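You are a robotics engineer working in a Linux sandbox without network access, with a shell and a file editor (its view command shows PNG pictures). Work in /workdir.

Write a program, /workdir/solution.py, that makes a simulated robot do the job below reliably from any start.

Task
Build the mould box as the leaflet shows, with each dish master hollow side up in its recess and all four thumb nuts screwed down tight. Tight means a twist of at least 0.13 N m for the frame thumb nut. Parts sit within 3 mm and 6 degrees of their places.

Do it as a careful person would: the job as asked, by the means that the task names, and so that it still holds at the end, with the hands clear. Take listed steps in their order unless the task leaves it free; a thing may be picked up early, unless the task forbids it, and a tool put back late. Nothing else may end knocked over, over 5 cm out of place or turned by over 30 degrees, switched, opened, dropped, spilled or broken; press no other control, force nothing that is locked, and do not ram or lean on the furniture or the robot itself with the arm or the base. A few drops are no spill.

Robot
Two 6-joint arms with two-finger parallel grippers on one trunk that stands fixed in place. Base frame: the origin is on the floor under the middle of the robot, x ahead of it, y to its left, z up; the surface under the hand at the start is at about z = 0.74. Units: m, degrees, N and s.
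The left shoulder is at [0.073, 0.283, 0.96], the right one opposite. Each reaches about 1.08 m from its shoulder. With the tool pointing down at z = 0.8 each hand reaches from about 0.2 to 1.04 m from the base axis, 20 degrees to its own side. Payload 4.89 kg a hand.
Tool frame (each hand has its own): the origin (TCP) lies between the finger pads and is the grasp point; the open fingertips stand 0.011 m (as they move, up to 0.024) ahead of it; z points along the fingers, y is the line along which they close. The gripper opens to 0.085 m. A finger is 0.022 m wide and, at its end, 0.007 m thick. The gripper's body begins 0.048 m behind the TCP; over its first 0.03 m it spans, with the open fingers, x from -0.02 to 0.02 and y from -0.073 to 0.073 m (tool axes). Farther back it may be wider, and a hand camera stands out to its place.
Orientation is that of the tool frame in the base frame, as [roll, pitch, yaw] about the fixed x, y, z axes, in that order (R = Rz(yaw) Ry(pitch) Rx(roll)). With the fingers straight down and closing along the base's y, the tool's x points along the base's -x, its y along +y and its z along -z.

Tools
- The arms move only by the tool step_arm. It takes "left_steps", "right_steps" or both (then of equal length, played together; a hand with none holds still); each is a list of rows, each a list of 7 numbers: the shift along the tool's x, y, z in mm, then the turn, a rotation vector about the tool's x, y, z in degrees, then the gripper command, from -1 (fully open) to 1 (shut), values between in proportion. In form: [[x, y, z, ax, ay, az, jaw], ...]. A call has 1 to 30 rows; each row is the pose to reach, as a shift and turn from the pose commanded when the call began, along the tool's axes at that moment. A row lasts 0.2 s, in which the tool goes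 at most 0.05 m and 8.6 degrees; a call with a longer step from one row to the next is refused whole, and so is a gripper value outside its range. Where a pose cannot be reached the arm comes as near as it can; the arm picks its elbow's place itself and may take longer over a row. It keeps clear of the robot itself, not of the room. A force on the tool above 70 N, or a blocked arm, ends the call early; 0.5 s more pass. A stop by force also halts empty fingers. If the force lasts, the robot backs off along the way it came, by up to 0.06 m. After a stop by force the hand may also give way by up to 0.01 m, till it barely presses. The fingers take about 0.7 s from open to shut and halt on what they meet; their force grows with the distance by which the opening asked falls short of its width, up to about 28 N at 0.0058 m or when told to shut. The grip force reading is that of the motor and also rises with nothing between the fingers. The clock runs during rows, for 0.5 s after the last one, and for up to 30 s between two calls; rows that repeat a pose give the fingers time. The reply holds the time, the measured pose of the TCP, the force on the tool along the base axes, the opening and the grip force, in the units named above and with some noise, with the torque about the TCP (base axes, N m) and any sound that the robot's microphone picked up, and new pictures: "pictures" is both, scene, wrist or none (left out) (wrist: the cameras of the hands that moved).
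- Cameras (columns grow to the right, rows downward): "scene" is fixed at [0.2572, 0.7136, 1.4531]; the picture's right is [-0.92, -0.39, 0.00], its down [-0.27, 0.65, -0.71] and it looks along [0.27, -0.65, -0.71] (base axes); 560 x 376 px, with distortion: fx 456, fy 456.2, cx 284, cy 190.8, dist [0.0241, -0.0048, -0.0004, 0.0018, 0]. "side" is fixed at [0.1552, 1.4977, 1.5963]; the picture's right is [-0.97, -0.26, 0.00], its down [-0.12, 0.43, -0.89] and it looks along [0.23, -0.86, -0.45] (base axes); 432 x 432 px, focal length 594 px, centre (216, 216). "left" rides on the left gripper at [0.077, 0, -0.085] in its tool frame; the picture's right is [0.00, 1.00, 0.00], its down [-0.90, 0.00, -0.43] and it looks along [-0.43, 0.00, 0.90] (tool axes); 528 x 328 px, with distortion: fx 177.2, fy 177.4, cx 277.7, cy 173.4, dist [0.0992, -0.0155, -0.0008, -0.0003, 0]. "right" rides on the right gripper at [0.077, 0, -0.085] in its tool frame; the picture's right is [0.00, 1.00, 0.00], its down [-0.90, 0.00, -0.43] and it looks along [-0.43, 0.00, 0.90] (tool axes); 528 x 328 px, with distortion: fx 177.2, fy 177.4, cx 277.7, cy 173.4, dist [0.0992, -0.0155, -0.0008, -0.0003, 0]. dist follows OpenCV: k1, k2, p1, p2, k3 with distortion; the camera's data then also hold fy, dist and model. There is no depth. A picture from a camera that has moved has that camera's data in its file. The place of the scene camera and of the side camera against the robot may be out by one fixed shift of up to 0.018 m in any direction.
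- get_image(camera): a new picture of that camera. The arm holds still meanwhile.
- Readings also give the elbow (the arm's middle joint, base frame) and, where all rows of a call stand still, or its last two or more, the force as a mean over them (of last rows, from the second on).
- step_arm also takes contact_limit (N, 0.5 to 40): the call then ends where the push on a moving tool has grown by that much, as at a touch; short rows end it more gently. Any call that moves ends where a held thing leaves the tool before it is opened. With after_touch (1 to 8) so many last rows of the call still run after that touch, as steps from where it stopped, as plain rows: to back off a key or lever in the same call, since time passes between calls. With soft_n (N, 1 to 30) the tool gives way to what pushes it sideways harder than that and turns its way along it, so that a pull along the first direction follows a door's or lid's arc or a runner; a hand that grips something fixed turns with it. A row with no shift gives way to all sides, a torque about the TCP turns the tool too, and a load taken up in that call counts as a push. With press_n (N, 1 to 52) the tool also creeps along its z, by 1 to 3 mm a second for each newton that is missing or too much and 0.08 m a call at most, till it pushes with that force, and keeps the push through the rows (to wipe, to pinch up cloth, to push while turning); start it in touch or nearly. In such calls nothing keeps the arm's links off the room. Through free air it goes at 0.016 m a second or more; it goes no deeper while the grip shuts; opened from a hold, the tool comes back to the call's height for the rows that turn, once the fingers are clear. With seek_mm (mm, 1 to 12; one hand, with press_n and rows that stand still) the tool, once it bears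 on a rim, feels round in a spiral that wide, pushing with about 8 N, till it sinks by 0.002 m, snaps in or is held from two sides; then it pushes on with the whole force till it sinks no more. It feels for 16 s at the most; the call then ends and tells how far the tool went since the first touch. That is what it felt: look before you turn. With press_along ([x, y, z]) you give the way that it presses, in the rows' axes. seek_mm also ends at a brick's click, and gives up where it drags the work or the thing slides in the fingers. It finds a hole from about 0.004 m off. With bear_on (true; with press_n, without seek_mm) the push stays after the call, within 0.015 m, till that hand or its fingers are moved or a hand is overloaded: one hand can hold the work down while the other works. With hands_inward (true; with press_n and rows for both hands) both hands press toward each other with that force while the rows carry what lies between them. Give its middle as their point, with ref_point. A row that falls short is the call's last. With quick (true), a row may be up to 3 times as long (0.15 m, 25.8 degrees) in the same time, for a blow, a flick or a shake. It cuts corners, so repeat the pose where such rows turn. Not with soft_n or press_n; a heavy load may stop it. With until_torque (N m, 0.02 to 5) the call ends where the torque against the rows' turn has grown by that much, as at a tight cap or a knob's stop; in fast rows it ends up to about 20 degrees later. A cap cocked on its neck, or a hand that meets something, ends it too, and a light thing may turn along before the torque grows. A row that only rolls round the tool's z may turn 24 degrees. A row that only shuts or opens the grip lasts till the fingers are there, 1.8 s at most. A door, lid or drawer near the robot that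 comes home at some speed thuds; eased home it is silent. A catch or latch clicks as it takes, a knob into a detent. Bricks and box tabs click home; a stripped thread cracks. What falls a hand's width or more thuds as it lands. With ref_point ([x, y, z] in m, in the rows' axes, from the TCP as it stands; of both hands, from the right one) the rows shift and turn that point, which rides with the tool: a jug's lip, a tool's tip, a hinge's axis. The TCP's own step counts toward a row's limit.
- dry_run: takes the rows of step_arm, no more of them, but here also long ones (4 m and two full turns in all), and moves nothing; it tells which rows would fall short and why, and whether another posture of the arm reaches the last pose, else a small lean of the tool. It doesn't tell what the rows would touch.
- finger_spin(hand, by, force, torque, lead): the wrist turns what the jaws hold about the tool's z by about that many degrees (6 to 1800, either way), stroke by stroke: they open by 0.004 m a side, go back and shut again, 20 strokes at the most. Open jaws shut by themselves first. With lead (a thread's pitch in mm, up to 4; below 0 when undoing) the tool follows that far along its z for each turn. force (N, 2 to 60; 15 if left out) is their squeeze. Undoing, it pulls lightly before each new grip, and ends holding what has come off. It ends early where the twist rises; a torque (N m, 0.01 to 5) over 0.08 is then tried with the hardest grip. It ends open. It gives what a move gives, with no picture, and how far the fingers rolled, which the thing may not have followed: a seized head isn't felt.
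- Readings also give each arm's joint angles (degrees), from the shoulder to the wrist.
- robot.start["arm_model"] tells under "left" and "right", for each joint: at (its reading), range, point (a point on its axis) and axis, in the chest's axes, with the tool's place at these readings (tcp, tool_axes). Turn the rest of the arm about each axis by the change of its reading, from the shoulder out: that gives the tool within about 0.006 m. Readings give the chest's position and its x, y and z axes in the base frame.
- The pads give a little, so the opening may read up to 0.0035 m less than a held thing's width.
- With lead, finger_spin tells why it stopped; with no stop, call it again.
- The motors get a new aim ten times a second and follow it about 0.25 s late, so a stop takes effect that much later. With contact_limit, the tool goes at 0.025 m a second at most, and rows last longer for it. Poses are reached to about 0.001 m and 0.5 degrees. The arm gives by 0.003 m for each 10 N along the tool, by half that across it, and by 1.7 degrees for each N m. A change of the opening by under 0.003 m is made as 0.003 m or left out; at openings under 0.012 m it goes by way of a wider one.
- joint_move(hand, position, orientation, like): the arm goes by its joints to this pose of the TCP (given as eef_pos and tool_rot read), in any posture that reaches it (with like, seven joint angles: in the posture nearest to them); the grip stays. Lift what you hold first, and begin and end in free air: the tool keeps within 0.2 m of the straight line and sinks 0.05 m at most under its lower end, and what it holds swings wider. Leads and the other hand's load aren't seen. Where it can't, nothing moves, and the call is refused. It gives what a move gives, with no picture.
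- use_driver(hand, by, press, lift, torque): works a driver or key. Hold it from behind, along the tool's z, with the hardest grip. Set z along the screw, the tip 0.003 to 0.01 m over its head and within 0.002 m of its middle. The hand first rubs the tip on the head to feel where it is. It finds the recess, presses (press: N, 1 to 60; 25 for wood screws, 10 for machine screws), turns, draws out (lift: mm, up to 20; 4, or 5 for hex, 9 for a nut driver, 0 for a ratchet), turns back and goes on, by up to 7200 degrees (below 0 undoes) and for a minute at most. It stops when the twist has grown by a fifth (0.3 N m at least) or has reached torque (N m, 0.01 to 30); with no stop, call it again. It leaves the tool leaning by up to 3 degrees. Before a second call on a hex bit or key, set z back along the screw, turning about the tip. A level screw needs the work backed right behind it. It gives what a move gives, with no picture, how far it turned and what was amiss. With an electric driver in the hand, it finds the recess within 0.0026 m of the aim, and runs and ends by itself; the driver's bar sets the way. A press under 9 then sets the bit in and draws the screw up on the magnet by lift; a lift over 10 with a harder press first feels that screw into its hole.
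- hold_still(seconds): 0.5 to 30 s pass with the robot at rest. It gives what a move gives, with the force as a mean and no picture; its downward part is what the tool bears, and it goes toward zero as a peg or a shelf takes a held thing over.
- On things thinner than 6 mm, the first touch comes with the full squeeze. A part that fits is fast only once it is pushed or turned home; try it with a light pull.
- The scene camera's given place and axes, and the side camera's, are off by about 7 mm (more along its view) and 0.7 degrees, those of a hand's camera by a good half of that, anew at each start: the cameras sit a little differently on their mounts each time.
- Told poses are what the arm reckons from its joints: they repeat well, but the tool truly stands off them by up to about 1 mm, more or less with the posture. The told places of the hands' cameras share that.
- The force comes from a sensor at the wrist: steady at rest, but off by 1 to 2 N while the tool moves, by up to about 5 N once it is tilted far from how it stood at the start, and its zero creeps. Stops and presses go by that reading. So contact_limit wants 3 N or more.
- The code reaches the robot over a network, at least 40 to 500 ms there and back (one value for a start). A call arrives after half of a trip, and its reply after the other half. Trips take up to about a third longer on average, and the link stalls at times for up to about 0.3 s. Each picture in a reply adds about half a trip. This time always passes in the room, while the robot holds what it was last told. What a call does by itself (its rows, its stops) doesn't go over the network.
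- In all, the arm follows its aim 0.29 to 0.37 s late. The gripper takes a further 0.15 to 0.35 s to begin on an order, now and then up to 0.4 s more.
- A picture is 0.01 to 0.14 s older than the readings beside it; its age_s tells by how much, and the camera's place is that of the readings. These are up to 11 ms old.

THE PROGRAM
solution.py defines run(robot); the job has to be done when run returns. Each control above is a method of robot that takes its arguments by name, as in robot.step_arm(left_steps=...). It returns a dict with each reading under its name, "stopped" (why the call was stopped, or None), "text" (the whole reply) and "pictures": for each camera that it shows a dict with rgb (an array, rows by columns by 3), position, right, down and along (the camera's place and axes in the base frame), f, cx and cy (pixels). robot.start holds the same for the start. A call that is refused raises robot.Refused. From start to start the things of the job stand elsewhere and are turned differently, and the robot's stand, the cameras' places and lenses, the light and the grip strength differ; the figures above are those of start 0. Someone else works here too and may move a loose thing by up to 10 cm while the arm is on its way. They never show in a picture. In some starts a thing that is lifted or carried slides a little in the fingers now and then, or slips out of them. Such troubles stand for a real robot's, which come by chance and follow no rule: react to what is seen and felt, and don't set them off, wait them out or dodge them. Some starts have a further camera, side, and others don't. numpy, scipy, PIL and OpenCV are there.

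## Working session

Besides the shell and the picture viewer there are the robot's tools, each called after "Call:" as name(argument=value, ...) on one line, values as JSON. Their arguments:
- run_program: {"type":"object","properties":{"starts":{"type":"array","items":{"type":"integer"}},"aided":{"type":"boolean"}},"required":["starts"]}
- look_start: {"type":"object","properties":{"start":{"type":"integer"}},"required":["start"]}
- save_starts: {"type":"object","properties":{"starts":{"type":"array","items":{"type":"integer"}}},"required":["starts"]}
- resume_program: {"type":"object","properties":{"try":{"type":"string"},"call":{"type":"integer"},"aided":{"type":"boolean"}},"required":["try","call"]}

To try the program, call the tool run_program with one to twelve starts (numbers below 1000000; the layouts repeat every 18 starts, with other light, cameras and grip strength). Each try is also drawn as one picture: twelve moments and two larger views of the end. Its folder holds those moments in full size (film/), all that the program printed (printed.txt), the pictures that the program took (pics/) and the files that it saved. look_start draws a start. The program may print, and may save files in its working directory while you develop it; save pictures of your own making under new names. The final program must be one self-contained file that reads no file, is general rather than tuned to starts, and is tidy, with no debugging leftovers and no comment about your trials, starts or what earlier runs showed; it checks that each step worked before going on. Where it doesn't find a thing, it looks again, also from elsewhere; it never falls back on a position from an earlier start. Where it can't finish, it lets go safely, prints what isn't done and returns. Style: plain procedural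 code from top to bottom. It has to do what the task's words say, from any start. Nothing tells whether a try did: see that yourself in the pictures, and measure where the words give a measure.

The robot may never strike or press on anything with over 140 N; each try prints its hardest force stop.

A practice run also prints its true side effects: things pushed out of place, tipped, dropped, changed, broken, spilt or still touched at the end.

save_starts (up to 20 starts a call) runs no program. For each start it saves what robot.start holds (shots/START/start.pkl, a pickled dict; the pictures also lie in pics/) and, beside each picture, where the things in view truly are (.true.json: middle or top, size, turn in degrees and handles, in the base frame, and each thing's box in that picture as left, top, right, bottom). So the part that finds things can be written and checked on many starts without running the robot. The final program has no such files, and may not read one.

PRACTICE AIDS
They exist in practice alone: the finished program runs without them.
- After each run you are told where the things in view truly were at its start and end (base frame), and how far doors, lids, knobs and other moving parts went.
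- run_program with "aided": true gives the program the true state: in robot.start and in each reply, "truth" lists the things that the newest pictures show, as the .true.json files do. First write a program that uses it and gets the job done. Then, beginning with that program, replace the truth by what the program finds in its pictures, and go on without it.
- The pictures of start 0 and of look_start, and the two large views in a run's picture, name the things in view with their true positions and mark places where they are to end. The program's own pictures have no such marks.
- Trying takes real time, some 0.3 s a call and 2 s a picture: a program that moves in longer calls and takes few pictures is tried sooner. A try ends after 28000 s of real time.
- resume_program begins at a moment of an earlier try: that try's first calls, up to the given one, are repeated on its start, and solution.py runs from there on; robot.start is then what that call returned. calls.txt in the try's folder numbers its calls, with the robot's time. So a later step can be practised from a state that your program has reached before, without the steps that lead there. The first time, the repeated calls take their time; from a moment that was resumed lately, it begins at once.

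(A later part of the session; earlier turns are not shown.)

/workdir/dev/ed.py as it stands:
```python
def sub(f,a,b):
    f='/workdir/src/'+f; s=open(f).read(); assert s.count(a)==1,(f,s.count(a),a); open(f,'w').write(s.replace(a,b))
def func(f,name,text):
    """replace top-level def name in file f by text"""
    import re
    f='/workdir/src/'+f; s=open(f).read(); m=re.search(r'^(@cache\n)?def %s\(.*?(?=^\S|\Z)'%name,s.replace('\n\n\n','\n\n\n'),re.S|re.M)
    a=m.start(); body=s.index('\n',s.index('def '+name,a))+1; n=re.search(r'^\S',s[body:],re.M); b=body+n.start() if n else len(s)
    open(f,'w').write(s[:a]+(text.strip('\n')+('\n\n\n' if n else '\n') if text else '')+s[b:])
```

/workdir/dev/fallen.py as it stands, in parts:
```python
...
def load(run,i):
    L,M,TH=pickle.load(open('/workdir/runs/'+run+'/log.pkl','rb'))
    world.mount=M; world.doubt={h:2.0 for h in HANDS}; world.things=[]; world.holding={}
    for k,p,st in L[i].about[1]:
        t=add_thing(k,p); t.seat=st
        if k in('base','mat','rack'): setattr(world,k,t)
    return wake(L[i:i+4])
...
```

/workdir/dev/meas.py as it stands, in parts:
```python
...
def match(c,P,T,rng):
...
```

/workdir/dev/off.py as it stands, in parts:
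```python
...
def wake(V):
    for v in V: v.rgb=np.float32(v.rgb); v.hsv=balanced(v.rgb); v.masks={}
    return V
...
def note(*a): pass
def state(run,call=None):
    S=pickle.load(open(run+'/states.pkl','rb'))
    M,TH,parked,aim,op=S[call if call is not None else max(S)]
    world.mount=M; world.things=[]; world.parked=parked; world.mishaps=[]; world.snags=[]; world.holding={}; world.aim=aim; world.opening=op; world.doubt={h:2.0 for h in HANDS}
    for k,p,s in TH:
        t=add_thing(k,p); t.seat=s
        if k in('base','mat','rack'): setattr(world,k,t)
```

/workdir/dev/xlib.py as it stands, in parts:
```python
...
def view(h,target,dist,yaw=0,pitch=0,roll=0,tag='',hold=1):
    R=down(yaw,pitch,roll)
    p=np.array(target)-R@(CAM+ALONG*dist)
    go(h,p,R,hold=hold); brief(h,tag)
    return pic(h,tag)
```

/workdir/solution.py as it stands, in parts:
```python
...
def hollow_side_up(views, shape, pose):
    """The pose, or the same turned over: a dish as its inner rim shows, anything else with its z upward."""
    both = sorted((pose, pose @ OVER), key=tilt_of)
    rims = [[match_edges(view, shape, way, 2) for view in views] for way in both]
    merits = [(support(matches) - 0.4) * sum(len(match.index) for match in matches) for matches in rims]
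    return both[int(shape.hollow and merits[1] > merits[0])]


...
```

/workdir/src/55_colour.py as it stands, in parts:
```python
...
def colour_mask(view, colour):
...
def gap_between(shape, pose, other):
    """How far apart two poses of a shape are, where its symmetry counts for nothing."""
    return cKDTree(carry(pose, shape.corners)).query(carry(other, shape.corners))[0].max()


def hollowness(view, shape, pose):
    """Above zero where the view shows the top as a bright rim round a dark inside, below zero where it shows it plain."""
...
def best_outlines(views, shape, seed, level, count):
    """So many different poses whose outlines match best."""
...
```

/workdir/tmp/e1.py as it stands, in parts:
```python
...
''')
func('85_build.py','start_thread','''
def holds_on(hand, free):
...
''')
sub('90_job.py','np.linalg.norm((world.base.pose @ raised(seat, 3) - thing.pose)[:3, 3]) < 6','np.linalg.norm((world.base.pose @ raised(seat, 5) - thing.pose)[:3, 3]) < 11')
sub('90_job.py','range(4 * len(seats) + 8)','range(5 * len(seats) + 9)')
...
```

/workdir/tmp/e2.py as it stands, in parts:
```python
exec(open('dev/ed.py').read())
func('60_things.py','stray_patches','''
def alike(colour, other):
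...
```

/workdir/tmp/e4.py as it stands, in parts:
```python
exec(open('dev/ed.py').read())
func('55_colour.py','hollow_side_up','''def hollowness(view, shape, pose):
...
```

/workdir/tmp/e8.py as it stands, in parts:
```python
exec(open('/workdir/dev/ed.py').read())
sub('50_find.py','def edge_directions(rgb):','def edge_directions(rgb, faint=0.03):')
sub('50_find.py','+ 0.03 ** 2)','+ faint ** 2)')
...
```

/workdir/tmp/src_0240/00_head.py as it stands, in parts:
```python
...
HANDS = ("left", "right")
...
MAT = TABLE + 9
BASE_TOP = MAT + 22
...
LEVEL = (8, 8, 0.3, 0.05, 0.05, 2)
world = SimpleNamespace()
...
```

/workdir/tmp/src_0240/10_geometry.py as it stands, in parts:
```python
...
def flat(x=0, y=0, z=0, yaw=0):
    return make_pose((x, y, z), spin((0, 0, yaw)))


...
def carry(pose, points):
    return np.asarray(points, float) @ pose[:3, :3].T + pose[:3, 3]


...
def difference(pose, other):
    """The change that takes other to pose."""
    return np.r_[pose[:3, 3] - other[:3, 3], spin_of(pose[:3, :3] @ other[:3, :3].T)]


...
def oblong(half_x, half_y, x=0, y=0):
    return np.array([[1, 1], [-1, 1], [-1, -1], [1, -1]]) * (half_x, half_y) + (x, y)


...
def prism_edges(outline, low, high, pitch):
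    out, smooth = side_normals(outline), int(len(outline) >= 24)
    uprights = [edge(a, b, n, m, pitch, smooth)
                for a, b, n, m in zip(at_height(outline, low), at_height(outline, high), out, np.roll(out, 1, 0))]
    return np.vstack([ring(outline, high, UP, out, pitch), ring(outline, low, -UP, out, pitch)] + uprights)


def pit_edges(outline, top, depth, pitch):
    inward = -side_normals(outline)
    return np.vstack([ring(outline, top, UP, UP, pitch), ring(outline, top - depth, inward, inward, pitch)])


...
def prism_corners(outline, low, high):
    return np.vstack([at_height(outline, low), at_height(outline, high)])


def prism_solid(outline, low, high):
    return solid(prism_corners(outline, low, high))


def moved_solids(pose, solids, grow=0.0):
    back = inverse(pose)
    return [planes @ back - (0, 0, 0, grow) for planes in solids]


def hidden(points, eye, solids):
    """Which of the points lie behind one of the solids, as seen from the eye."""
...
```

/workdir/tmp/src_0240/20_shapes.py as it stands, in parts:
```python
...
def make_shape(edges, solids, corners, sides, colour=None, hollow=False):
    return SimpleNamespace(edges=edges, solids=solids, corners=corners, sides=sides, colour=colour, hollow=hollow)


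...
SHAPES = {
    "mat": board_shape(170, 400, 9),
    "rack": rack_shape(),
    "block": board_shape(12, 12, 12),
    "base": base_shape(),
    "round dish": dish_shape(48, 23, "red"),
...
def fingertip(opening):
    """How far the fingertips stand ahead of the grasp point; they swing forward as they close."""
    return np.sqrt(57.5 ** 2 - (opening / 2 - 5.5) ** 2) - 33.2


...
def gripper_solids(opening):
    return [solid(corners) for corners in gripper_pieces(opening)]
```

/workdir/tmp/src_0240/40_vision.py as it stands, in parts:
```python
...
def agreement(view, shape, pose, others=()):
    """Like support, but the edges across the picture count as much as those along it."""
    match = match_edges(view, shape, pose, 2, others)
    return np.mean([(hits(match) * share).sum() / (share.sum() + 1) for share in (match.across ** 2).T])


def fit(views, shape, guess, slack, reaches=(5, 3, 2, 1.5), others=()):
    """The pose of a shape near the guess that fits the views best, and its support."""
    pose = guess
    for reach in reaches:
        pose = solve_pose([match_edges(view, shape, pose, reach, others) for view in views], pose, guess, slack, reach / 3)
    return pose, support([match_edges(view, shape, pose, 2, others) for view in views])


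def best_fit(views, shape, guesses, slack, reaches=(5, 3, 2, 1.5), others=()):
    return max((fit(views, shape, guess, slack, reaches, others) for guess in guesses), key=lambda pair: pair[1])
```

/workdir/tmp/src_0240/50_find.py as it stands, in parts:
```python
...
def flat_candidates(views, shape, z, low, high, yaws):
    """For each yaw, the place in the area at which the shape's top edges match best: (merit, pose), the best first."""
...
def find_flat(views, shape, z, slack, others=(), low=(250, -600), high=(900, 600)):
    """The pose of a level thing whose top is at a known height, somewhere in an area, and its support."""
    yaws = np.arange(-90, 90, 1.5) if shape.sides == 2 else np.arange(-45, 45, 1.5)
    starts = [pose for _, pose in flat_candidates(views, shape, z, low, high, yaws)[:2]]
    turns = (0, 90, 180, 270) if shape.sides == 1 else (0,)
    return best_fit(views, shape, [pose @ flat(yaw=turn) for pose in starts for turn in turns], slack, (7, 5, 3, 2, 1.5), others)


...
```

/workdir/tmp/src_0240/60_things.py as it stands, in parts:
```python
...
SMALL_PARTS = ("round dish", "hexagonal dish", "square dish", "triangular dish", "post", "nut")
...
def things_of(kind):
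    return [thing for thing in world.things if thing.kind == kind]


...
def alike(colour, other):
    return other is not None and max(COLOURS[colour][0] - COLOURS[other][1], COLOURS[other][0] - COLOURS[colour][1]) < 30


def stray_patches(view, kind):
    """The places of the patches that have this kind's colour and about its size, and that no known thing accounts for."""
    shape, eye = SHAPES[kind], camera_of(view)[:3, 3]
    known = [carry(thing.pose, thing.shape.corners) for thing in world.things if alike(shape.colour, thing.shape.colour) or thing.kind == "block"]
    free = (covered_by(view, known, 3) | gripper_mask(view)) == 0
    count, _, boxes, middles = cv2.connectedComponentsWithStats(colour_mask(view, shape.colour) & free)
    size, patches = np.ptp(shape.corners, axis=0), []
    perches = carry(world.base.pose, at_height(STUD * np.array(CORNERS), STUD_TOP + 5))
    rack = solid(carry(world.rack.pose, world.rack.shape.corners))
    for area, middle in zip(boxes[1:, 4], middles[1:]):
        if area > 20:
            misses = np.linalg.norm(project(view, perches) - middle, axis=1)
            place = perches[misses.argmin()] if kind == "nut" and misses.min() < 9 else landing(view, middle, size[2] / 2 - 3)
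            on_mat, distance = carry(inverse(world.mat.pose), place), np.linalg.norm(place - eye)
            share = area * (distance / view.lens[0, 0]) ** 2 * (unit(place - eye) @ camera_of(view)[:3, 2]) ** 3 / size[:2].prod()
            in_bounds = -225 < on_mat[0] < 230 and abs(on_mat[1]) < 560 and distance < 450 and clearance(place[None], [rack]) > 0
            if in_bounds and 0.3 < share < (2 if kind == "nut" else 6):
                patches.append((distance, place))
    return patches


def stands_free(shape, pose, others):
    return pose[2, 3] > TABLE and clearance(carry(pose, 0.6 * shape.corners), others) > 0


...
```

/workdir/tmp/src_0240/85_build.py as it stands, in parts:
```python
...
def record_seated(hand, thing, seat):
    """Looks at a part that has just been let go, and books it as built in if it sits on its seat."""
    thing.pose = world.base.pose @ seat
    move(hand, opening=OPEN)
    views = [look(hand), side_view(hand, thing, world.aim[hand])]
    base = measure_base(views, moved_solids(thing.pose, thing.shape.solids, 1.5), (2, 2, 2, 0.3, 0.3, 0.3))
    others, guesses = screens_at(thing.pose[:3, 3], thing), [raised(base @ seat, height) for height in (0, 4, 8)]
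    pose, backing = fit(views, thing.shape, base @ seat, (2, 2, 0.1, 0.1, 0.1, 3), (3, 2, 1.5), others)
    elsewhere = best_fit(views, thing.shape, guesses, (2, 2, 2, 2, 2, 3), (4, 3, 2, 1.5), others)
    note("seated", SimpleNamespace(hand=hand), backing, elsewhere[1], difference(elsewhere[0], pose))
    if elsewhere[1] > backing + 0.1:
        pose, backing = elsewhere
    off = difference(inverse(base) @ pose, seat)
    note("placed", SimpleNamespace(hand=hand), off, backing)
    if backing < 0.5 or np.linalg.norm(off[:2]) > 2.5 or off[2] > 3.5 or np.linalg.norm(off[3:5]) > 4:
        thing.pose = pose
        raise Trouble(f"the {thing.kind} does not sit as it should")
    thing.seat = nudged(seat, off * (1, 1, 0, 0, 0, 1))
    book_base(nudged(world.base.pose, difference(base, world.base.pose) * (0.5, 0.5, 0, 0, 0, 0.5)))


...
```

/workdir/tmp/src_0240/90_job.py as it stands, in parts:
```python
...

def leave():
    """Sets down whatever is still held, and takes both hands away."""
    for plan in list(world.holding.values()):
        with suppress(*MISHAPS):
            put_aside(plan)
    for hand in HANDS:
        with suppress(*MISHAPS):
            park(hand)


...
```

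View /workdir/tmp/a.png

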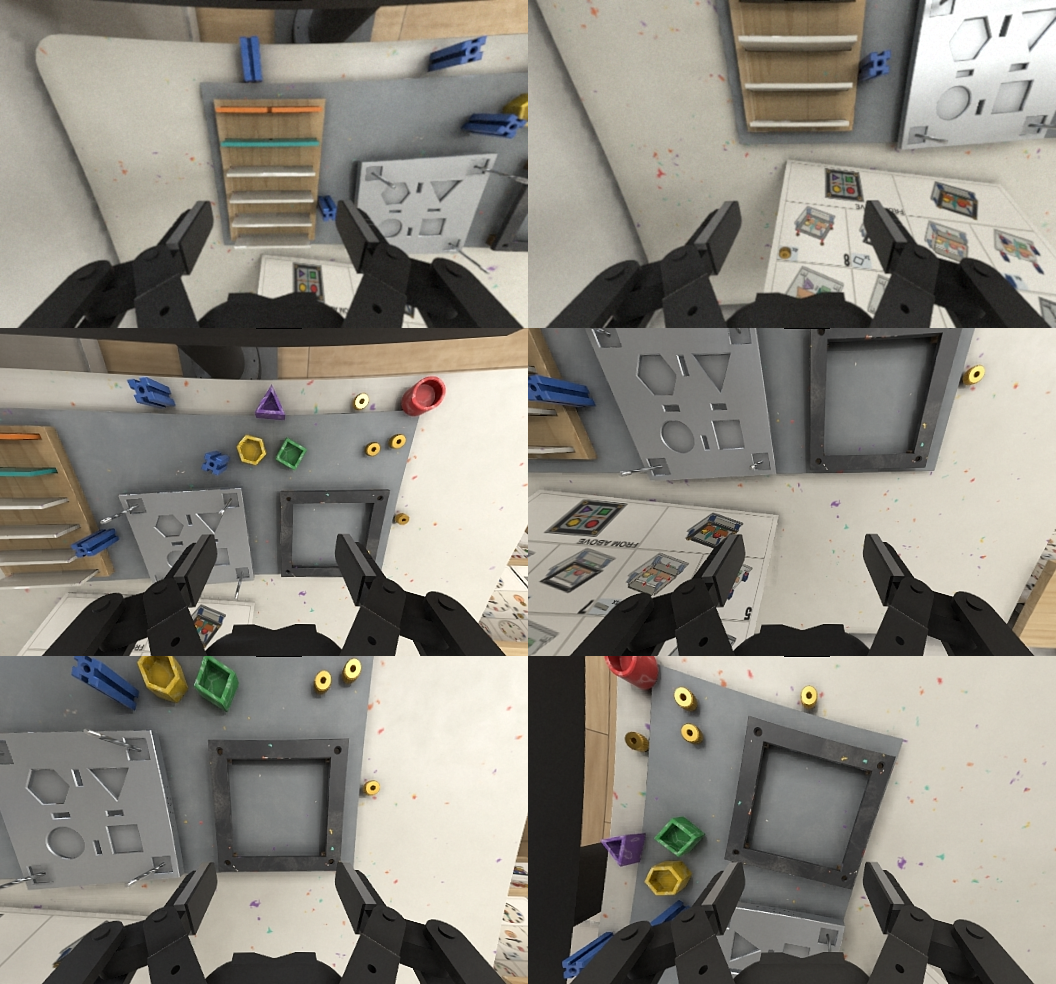

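```bash
cd /workdir && cat > tmp/p8.py <<'E'
exec(open('dev/off.py').read())
def find2(views, shape, z, slack, others=(), low=(250, -600), high=(900, 600)):
    yaws = np.arange(-90, 90, 1.5) if shape.sides == 2 else np.arange(-45, 45, 1.5)
    poses = [pose for _, pose in flat_candidates(views, shape, z, low, high, yaws)]
    far=[pose for pose in poses if np.linalg.norm(difference(pose, poses[0])[:2]) > 50][:1]
    turns = (0, 90, 180, 270) if shape.sides == 1 else (0,)
    return [best_fit(views, shape, [pose @ flat(yaw=turn) for pose in starts for turn in turns], slack, (7, 5, 3, 2, 1.5), others) for starts in (poses[:2],far) if starts]
runs=sorted(glob.glob('runs/028_*')+glob.glob('runs/026_*')+glob.glob('runs/030_*')+glob.glob('runs/02[045]_*')+glob.glob('runs/019_*'))
for run in runs[int(sys.argv[1])::2]:
    V,M,_=pickle.load(open(run+'/log.pkl','rb')); S=pickle.load(open(run+'/states.pkl','rb')); state(run,min(S)); base=world.base.pose; fr=things_of('frame')[0].pose
    wake(V[:4]); r2=find2(V[:4],SHAPES['frame'],MAT+20,LEVEL)
    world.mount={h:[v.mount for v in V if v.hand==h][0] for h in HANDS}; world.doubt=dict.fromkeys(HANDS,8.0)
    r=find2(V[:4],SHAPES['base'],BASE_TOP,(10,10,3,1,1,3))
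    print(run[5:],'base',['%.0fmm %.0f° %.2f'%(np.linalg.norm(difference(p,base)[:2]),difference(p,base)[5],b) for p,b in r],'frame',['%.0fmm %.2f'%(np.linalg.norm(difference(p,fr)[:2]),b) for p,b in r2],flush=True)
E
(python3 tmp/p8.py 0 > tmp/o0.txt 2>&1 & python3 tmp/p8.py 1 > tmp/o1.txt 2>&1; wait); cut -c1-200 tmp/o0.txt tmp/o1.txt
```

```text
019_start11 base ['5mm -0° 0.59', '304mm 172° 0.38'] frame ['0mm 0.79', '573mm 0.33']
019_start6 base ['4mm -0° 0.73', '270mm 176° 0.42'] frame ['0mm 0.77', '486mm 0.38']
020_start1 base ['6mm -1° 0.54', '307mm -88° 0.33'] frame ['0mm 0.67', '529mm 0.38']
020_start5 base ['4mm -0° 0.69', '268mm -4° 0.40'] frame ['0mm 0.79', '529mm 0.46']
024_start10 base ['5mm -0° 0.78', '281mm 79° 0.36'] frame ['0mm 0.74', '561mm 0.47']
024_start13 base ['3mm -1° 0.55', '269mm 177° 0.37'] frame ['0mm 0.77', '563mm 0.47']
025_start16 base ['1mm -0° 0.71', '333mm -70° 0.44'] frame ['0mm 0.77', '262mm 0.36']
026_start21 base ['6mm -0° 0.69', '293mm 174° 0.38'] frame ['0mm 0.86', '576mm 0.41']
026_start28 base ['1mm 0° 0.60', '271mm -175° 0.32'] frame ['0mm 0.65', '53mm 0.23']
028_start18 base ['3mm -0° 0.76', '301mm 173° 0.38'] frame ['0mm 0.87', '564mm 0.41']
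028_start20 base ['1mm -0° 0.64', '263mm -104° 0.38'] frame ['0mm 0.81', '482mm 0.28']
028_start24 base ['272mm 177° 0.45', '6mm -0° 0.64'] frame ['0mm 0.82', '571mm 0.39']
028_start32 base ['6mm -0° 0.58', '288mm -175° 0.39'] frame ['0mm 0.85', '565mm 0.43']
028_start34 base ['2mm -0° 0.75', '335mm -69° 0.42'] frame ['0mm 0.83', '264mm 0.37']
030_start13 base ['4mm -1° 0.54', '230mm -90° 0.34'] frame ['0mm 0.78', '555mm 0.48']
030_start2 base ['5mm 0° 0.74', '264mm -101° 0.42'] frame ['0mm 0.80', '479mm 0.34']
019_start3 base ['2mm -0° 0.73', '295mm 81° 0.43'] frame ['0mm 0.80', '562mm 0.45']
019_start8 base ['10mm -0° 0.65', '438mm 5° 0.33'] frame ['0mm 0.73', '620mm 0.34']
020_start2 base ['5mm 0° 0.75', '263mm -11° 0.42'] frame ['0mm 0.82', '54mm 0.38']
020_start7 base ['4mm 0° 0.61', '83mm -171° 0.29'] frame ['0mm 0.74', '556mm 0.51']
024_start12 base ['5mm 0° 0.47', '272mm 87° 0.29'] frame ['0mm 0.74', '608mm 0.26']
024_start9 base ['4mm -0° 0.62', '260mm -6° 0.32'] frame ['0mm 0.78', '419mm 0.49']
025_start4 base ['4mm 0° 0.58', '262mm -5° 0.36'] frame ['0mm 0.74', '293mm 0.26']
026_start25 base ['6mm -0° 0.57', '271mm -175° 0.34'] frame ['0mm 0.81', '561mm 0.48']
026_start29 base ['3mm -1° 0.70', '342mm -97° 0.42'] frame ['0mm 0.77', '564mm 0.35']
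028_start19 base ['4mm -0° 0.78', '324mm -176° 0.36'] frame ['0mm 0.68', '532mm 0.43']
028_start23 base ['2mm 0° 0.76', '271mm 86° 0.38'] frame ['0mm 0.72', '535mm 0.42']
028_start26 base ['4mm -1° 0.68', '437mm -86° 0.31'] frame ['0mm 0.82', '50mm 0.31']
028_start33 base ['1mm -0° 0.73', '279mm -95° 0.41'] frame ['0mm 0.76', '492mm 0.35']
028_start35 base ['3mm 1° 0.62', '239mm 95° 0.42'] frame ['0mm 0.82', '49mm 0.27']
030_start16 base ['1mm 0° 0.70', '333mm -70° 0.43'] frame ['0mm 0.77', '263mm 0.38']
030_start9 base ['6mm -0° 0.61', '262mm 176° 0.32'] frame ['0mm 0.80', '277mm 0.32']
```

```bash
cd /workdir && cat > tmp/e5.py <<'E'
exec(open('dev/ed.py').read())
sub('50_find.py','''    starts = [pose for _, pose in flat_candidates(views, shape, z, low, high, yaws)[:2]]
''','''    poses = [pose for _, pose in flat_candidates(views, shape, z, low, high, yaws)]
    starts = poses[:2] + [pose for pose in poses if np.linalg.norm(difference(pose, poses[0])[:2]) > 100][:1]
''')
sub('85_build.py','''        pose, backing = elsewhere
''','''        pose, backing = elsewhere
    if thing.shape.hollow:
        pose = hollow_side_up(views, thing.shape, pose)
''')
E
python3 tmp/e5.py; cat > dev/final.py <<'E'
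"""src/*.py without the note() lines -> solution.py, with a check for unused names"""
import glob,re,ast,collections
s=''.join(open(f).read() for f in sorted(glob.glob('/workdir/src/*.py')))
s=''.join(l for l in s.splitlines(True) if not re.match(r'\s*note\(',l))
tree=ast.parse(s); open('/workdir/solution.py','w').write(s)
loads=collections.Counter(n.id for n in ast.walk(tree) if isinstance(n,ast.Name) and isinstance(n.ctx,ast.Load))
top=set()
for n in tree.body:
    names=[n.name] if isinstance(n,(ast.FunctionDef,ast.ClassDef)) else [a.asname or a.name for a in n.names] if isinstance(n,(ast.Import,ast.ImportFrom)) else [x.id for x in ast.walk(n) if isinstance(x,ast.Name) and isinstance(x.ctx,ast.Store)] if isinstance(n,ast.Assign) else []
    top|=set(names)
    for a in names:
        if not loads[a] and a!='run': print('unused',a)
import builtins
for f in tree.body:
    if isinstance(f,ast.FunctionDef):
        st={x.id for x in ast.walk(f) if isinstance(x,ast.Name) and isinstance(x.ctx,ast.Store)}|{x.arg for x in ast.walk(f) if isinstance(x,ast.arg)}|{x.name for x in ast.walk(f) if isinstance(x,ast.ExceptHandler)}
        ld={x.id for x in ast.walk(f) if isinstance(x,ast.Name) and isinstance(x.ctx,ast.Load)}
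        for a in st-ld-{'_',None}: print('unused local',f.name,a)
        for a in ld-st-top-set(dir(builtins)): print('undefined',f.name,a)
        for a in st&top: print('shadows',f.name,a)
print(len(s.splitlines()),'lines, longest',max(map(len,s.splitlines())), 'over 150:',sum(len(l)>150 for l in s.splitlines()))
E
python3 dev/final.py; grep -n "note\|#" solution.py | grep -v "# -----" | cut -c1-160
cat > tmp/p9.py <<'E'
exec(open('dev/off.py').read())
np.set_printoptions(precision=2)
for run in sorted(glob.glob('runs/028_*')+glob.glob('runs/026_*')):
    V,M,TH=pickle.load(open(run+'/log.pkl','rb')); state(run); out=[]
    txt=open(run+'/notes.txt').read().splitlines(); ts=[float(l.split()[0]) for l in txt if ' placed ' in l][:4]
    for t,thing in zip(ts,[t for t in world.things if t.shape.hollow]):
        i=max(k for k,v in enumerate(V) if v.t<t+0.6); vs=wake(V[i-1:i+1])
        out.append(np.array([hollowness(v,thing.shape,thing.pose) for v in vs],float))
    print(run[5:],*out,flush=True)
E
python3 tmp/p9.py
```

```text
unused wrap
shadows flat x
shadows flat y
shadows flat yaw
shadows polygon x
shadows polygon y
shadows oblong x
shadows oblong y
shadows hidden leave
shadows post_shape x
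shadows post_shape y
shadows divider_shape x
shadows frame_shape x
shadows frame_shape y
shadows rack_shape x
shadows base_shape x
shadows base_shape y
shadows gripper_pieces x
shadows gripper_pieces y
shadows project x
shadows project y
shadows edge_map x
shadows edge_map y
shadows flat_candidates yaw
shadows trial_poses yaw
shadows same_looking yaw
shadows leaflet x
shadows leaflet y
unused local stray_patches count
shadows find_fallen x
shadows find_fallen yaw
shadows sweep x
shadows sweep y
shadows look_about x
shadows look_about y
shadows search x
shadows search y
shadows survey x
shadows survey y
shadows pinches_of x
shadows grasps_across x
shadows free_spots x
shadows free_spots y
shadows free_spots yaw
shadows resting_places yaw
shadows refit x
shadows refit y
shadows measure_hold x
shadows hand_over x
shadows find_base_again yaw
1788 lines, longest 178 over 150: 2
102:# An edge row holds a point, the edge's direction, the normals of its two faces, and 1 where it is only an outline.
1197:        # With the fingers' lowest corners, for a nut that lies cone up and has to be swung onto its rim.
1406:    """Grips the part that has this pose, and notes how it looks in the fingers."""
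1680:# The leaflet's steps: the part, how high above its seat it begins to enter, and its seats on the base.
026_start21 [0.45 0.58] [0.52 0.56] [0.57 0.69] [0.8  0.76]
026_start25 [0.47 0.44] [0.44 0.5 ] [0.53 0.78] [0.66 0.6 ]
026_start28 [0.36 0.55] [0.46 0.52] [0.55 0.56] [0.74 0.51]
026_start29 [0.37 0.38] [0.45 0.31] [0.57 0.42] [0.56 0.62]
028_start18 [0.51 0.5 ] [0.29 0.26] [0.58 0.66] [0.81 0.78]
028_start19 [0.4  0.55] [0.51 0.49] [0.67 0.63] [0.68 0.53]
028_start20 [0.41 0.54] [0.5  0.42] [0.57 0.42] [0.64 0.73]
028_start23 [0.46 0.46] [0.49 0.44] [0.62 0.5 ] [0.7  0.66]
028_start24 [0.51 0.46] [0.6  0.52] [0.55 0.53] [0.72 0.57]
028_start26 [0.43 0.49] [0.55 0.52] [0.6  0.61] [0.75 0.61]
028_start32 [0.47 0.5 ] [0.61 0.52] [0.59 0.66] [0.76 0.73]
028_start33 [0.44 0.31] [0.44 0.32] [0.66 0.55] [0.59 0.71]
028_start34 [0.46 0.59] [0.5  0.61] [0.56 0.76] [0.65 0.73]
028_start35 [0.44 0.49] [0.49 0.49] [0.51 0.74] [0.63 0.7 ]
```

```bash
cd /workdir && cat > tmp/e6.py <<'E'
exec(open('dev/ed.py').read())
func('10_geometry.py','wrap','')
sub('60_things.py',"    count, _, boxes, middles = cv2.connectedComponentsWithStats(colour_mask(view, shape.colour) & free)","    boxes, middles = cv2.connectedComponentsWithStats(colour_mask(view, shape.colour) & free)[2:]")
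E
python3 tmp/e6.py; sed -i "s/        for a in st&top: print('shadows',f.name,a)/        for a in st\&top-{'x','y','yaw'}: print('shadows',f.name,a)/" dev/final.py; python3 dev/final.py; awk 'length>140{print FILENAME": "length": "$0}' src/*.py; grep -n -A3 "def tilt_of" src/10_geometry.py; sed -n 84,100p src/10_geometry.py | head -20
```

```text
shadows hidden leave
1784 lines, longest 178 over 150: 2
src/20_shapes.py: 144:     return make_shape(prism_edges(outline, -thickness, 0, 4.0), [prism_solid(outline, -thickness, 0)], prism_corners(outline, -thickness, 0), 2)
src/20_shapes.py: 178:     edges = np.vstack([prism_edges(oblong(108, 108), -14, 0, 2.0)] + [pit_edges(pit, 0, depth, 2.0) for pits, depth in ((recesses, 5), (slots, 6), (pockets, 4)) for pit in pits])
src/20_shapes.py: 177:     return make_shape(np.vstack([edges] + [rod[rod[:, 12] > 0] for rod in rods]), [prism_solid(oblong(108, 108), -22, -6.5)] + studs, prism_corners(oblong(108, 108), -22, 0), 1)
src/40_vision.py: 143:     screens = moved_solids(pose, shape.solids, -0.2) + moved_solids(view.tool, gripper_solids(round(view.opening))[:8], world.doubt[view.hand])
src/50_find.py: 149:     return np.dstack([(right ** 2 - down ** 2).mean(2), 2 * (right * down).mean(2)]) / ((right ** 2 + down ** 2).mean(2, keepdims=True) + faint ** 2)
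src/55_colour.py: 141:         if len(best) < count and costs[number] < 2.5 * costs.min() + 0.5 and all(gap_between(shape, poses[number], old) > 3 for old in best):
src/55_colour.py: 146:     free = [fit(views, shape, pose, (3, 3, 3, 10, 10, 10), (4, 3, 2), others)[0] for pose in tipped + best_outlines(views, shape, seed, False, 5)]
src/60_things.py: 146:     known = [carry(thing.pose, thing.shape.corners) for thing in world.things if alike(shape.colour, thing.shape.colour) or thing.kind == "block"]
src/70_plan.py: 148:         return [(spin((0, 0, heading)) @ (0, 7, z), heading + turn, 42, 3, abs(z)) for heading in headings for turn in (0, 180) for z in (0, 4, -4)]
src/70_plan.py: 145:         lows = [backed(pointing_down((0, 0, -10.5), heading, lean), fingertip(22) - 10) for heading in range(0, 360, 15) for lean in (135, -135)]
src/70_plan.py: 146:     return min((crowding(min(shut, room_for(pose, grasp.width + spare, thing))) + 2 * (16 - spare), grasp.width + spare) for spare in (16, 11, 7))
src/80_handle.py: 146:     if mark < 0.4 or np.linalg.norm(pose[:3, 3] - thing.pose[:3, 3]) > 30 or (thing.kind in SMALL_PARTS and not stands_free(shape, pose, others)):
src/80_handle.py: 142:         change, gain = difference(seeming, plan.seeming), agreement(inside, plan.shape, seeming) - agreement(inside, plan.shape, plan.seeming)
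58:def tilt_of(pose):
59-    return np.degrees(np.arccos(np.clip(pose[2, 2], -1, 1)))
60-
61-
def side_normals(outline):
    along = unit(np.roll(outline, -1, 0) - outline)
    return np.c_[along[:, 1], -along[:, 0], np.zeros(len(outline))]


def ring(outline, z, normals, other_normals, pitch):
    corners = at_height(outline, z)
    normals, other_normals = np.broadcast_to(normals, corners.shape), np.broadcast_to(other_normals, corners.shape)
    return np.vstack([edge(a, b, n, m, pitch) for a, b, n, m in zip(corners, np.roll(corners, -1, 0), normals, other_normals)])


def prism_edges(outline, low, high, pitch):
    out, smooth = side_normals(outline), int(len(outline) >= 24)
    uprights = [edge(a, b, n, m, pitch, smooth)
                for a, b, n, m in zip(at_height(outline, low), at_height(outline, high), out, np.roll(out, 1, 0))]
    return np.vstack([ring(outline, high, UP, out, pitch), ring(outline, low, -UP, out, pitch)] + uprights)
```

```bash
cd /workdir && cp -r src tmp/src_0300 && cat > tmp/e7.py <<'E'
exec(open('dev/ed.py').read())
sub('20_shapes.py','''    return make_shape(prism_edges(outline, -thickness, 0, 4.0), [prism_solid(outline, -thickness, 0)], prism_corners(outline, -thickness, 0), 2)''',
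'''    edges, body = prism_edges(outline, -thickness, 0, 4.0), prism_solid(outline, -thickness, 0)
    return make_shape(edges, [body], prism_corners(outline, -thickness, 0), 2)''')
sub('20_shapes.py','''    edges = np.vstack([prism_edges(oblong(108, 108), -14, 0, 2.0)] + [pit_edges(pit, 0, depth, 2.0) for pits, depth in ((recesses, 5), (slots, 6), (pockets, 4)) for pit in pits])
''','''    pits = [pit_edges(pit, 0, depth, 2.0) for group, depth in ((recesses, 5), (slots, 6), (pockets, 4)) for pit in group]
''')
sub('20_shapes.py','''    return make_shape(np.vstack([edges] + [rod[rod[:, 12] > 0] for rod in rods]), [prism_solid(oblong(108, 108), -22, -6.5)] + studs, prism_corners(oblong(108, 108), -22, 0), 1)''',
'''    plate = oblong(108, 108)
    edges = np.vstack([prism_edges(plate, -14, 0, 2.0)] + pits + [rod[rod[:, 12] > 0] for rod in rods])
    return make_shape(edges, [prism_solid(plate, -22, -6.5)] + studs, prism_corners(plate, -22, 0), 1)''')
sub('40_vision.py','''    screens = moved_solids(pose, shape.solids, -0.2) + moved_solids(view.tool, gripper_solids(round(view.opening))[:8], world.doubt[view.hand])
    index = index[~hidden(edges[index, :3], eye, screens + list(others))]''','''    gripper = moved_solids(view.tool, gripper_solids(round(view.opening))[:8], world.doubt[view.hand])
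    index = index[~hidden(edges[index, :3], eye, moved_solids(pose, shape.solids, -0.2) + gripper + list(others))]''')
sub('50_find.py','''    return np.dstack([(right ** 2 - down ** 2).mean(2), 2 * (right * down).mean(2)]) / ((right ** 2 + down ** 2).mean(2, keepdims=True) + faint ** 2)''',
'''    strength = (right ** 2 + down ** 2).mean(2, keepdims=True)
    return np.dstack([(right ** 2 - down ** 2).mean(2), 2 * (right * down).mean(2)]) / (strength + faint ** 2)''')
sub('55_colour.py','''        if len(best) < count and costs[number] < 2.5 * costs.min() + 0.5 and all(gap_between(shape, poses[number], old) > 3 for old in best):
''','''        if len(best) == count or costs[number] >= 2.5 * costs.min() + 0.5:
            break
        if all(gap_between(shape, poses[number], old) > 3 for old in best):
''')
sub('55_colour.py','''    free = [fit(views, shape, pose, (3, 3, 3, 10, 10, 10), (4, 3, 2), others)[0] for pose in tipped + best_outlines(views, shape, seed, False, 5)]''',
'''    tipped += best_outlines(views, shape, seed, False, 5)
    free = [fit(views, shape, pose, (3, 3, 3, 10, 10, 10), (4, 3, 2), others)[0] for pose in tipped]''')
sub('60_things.py','''    known = [carry(thing.pose, thing.shape.corners) for thing in world.things if alike(shape.colour, thing.shape.colour) or thing.kind == "block"]''',
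'''    known = [carry(thing.pose, thing.shape.corners) for thing in world.things
             if alike(shape.colour, thing.shape.colour) or thing.kind == "block"]''')
sub('70_plan.py','''42, 3, abs(z)) for heading in headings for turn in (0, 180) for z in (0, 4, -4)]''','''42, 3, abs(z))
                for heading in headings for turn in (0, 180) for z in (0, 4, -4)]''')
sub('70_plan.py','''fingertip(22) - 10) for heading in range(0, 360, 15) for lean in (135, -135)]''','''fingertip(22) - 10)
                for heading in range(0, 360, 15) for lean in (135, -135)]''')
sub('70_plan.py','''grasp.width + spare) for spare in (16, 11, 7))''','''grasp.width + spare)
               for spare in (16, 11, 7))''')
sub('80_handle.py','''    if mark < 0.4 or np.linalg.norm(pose[:3, 3] - thing.pose[:3, 3]) > 30 or (thing.kind in SMALL_PARTS and not stands_free(shape, pose, others)):
''','''    embedded = thing.kind in SMALL_PARTS and not stands_free(shape, pose, others)
    if mark < 0.4 or embedded or np.linalg.norm(pose[:3, 3] - thing.pose[:3, 3]) > 30:
''')
sub('80_handle.py','''        change, gain = difference(seeming, plan.seeming), agreement(inside, plan.shape, seeming) - agreement(inside, plan.shape, plan.seeming)
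''','''        change = difference(seeming, plan.seeming)
        gain = agreement(inside, plan.shape, seeming) - agreement(inside, plan.shape, plan.seeming)
''')
sub('90_job.py','def leave():','def stand_clear():')
sub('90_job.py','    leave()\n','    stand_clear()\n')
sub('70_plan.py','''        # With the fingers' lowest corners, for a nut that lies cone up and has to be swung onto its rim.''','''        # A nut that lies cone up is taken with the fingers' lowest corners, to be swung onto its rim.''')
E
python3 tmp/e7.py && sed -i 's/    leave()/    stand_clear()/' dev/flip.py && grep -l "leave()" dev/*.py; python3 dev/final.py; python3 - <<'E'
import glob,numpy as np
def load(d):
    g={'note':lambda *a:None}; exec(''.join(open(f).read() for f in sorted(glob.glob(d+'/*.py'))),g); return g
a,b=load('/workdir/tmp/src_0300'),load('/workdir/src')
for k in a['SHAPES']:
    x,y=a['SHAPES'][k],b['SHAPES'][k]
    assert np.array_equal(x.edges,y.edges) and np.array_equal(x.corners,y.corners) and all(np.array_equal(p,q) for p,q in zip(x.solids,y.solids)),k
print('shapes same')
E
python3 tmp/t14.py 0 2>&1 | head -2 | cut -c1-200; python3 tmp/p8.py 0 2>&1 | head -1
```

```text
1797 lines, longest 140 over 150: 0
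shapes same
019_start11 16s 12 12 tries 13 [0.32, 0.69, 0.57, 0.69, 0.71] changed [('nut', [642.0, 79.0, 755.0], 0, np.float64(2.1)), ('nut', [701.0, 376.0, 746.0], 0, np.float64(2.1))] gone [('nut', [642.0, 79.0
/019_start6 15s 12 12 tries 12 [0.73, 0.8, 0.78, 0.49] changed [('nut', [299.0, 425.0, 755.0], 0, np.float64(2.2))] gone [('nut', [299.0, 425.0, 755.0], 0)]
019_start11 base ['5mm -0° 0.59', '304mm 172° 0.38'] frame ['0mm 0.79', '573mm 0.33']
```

```bash
cd /workdir; cp solution.py tmp/final_A.py; grep -c "note(" solution.py; grep -n "open(\|pickle\|truth" solution.py
```

```text
0
```

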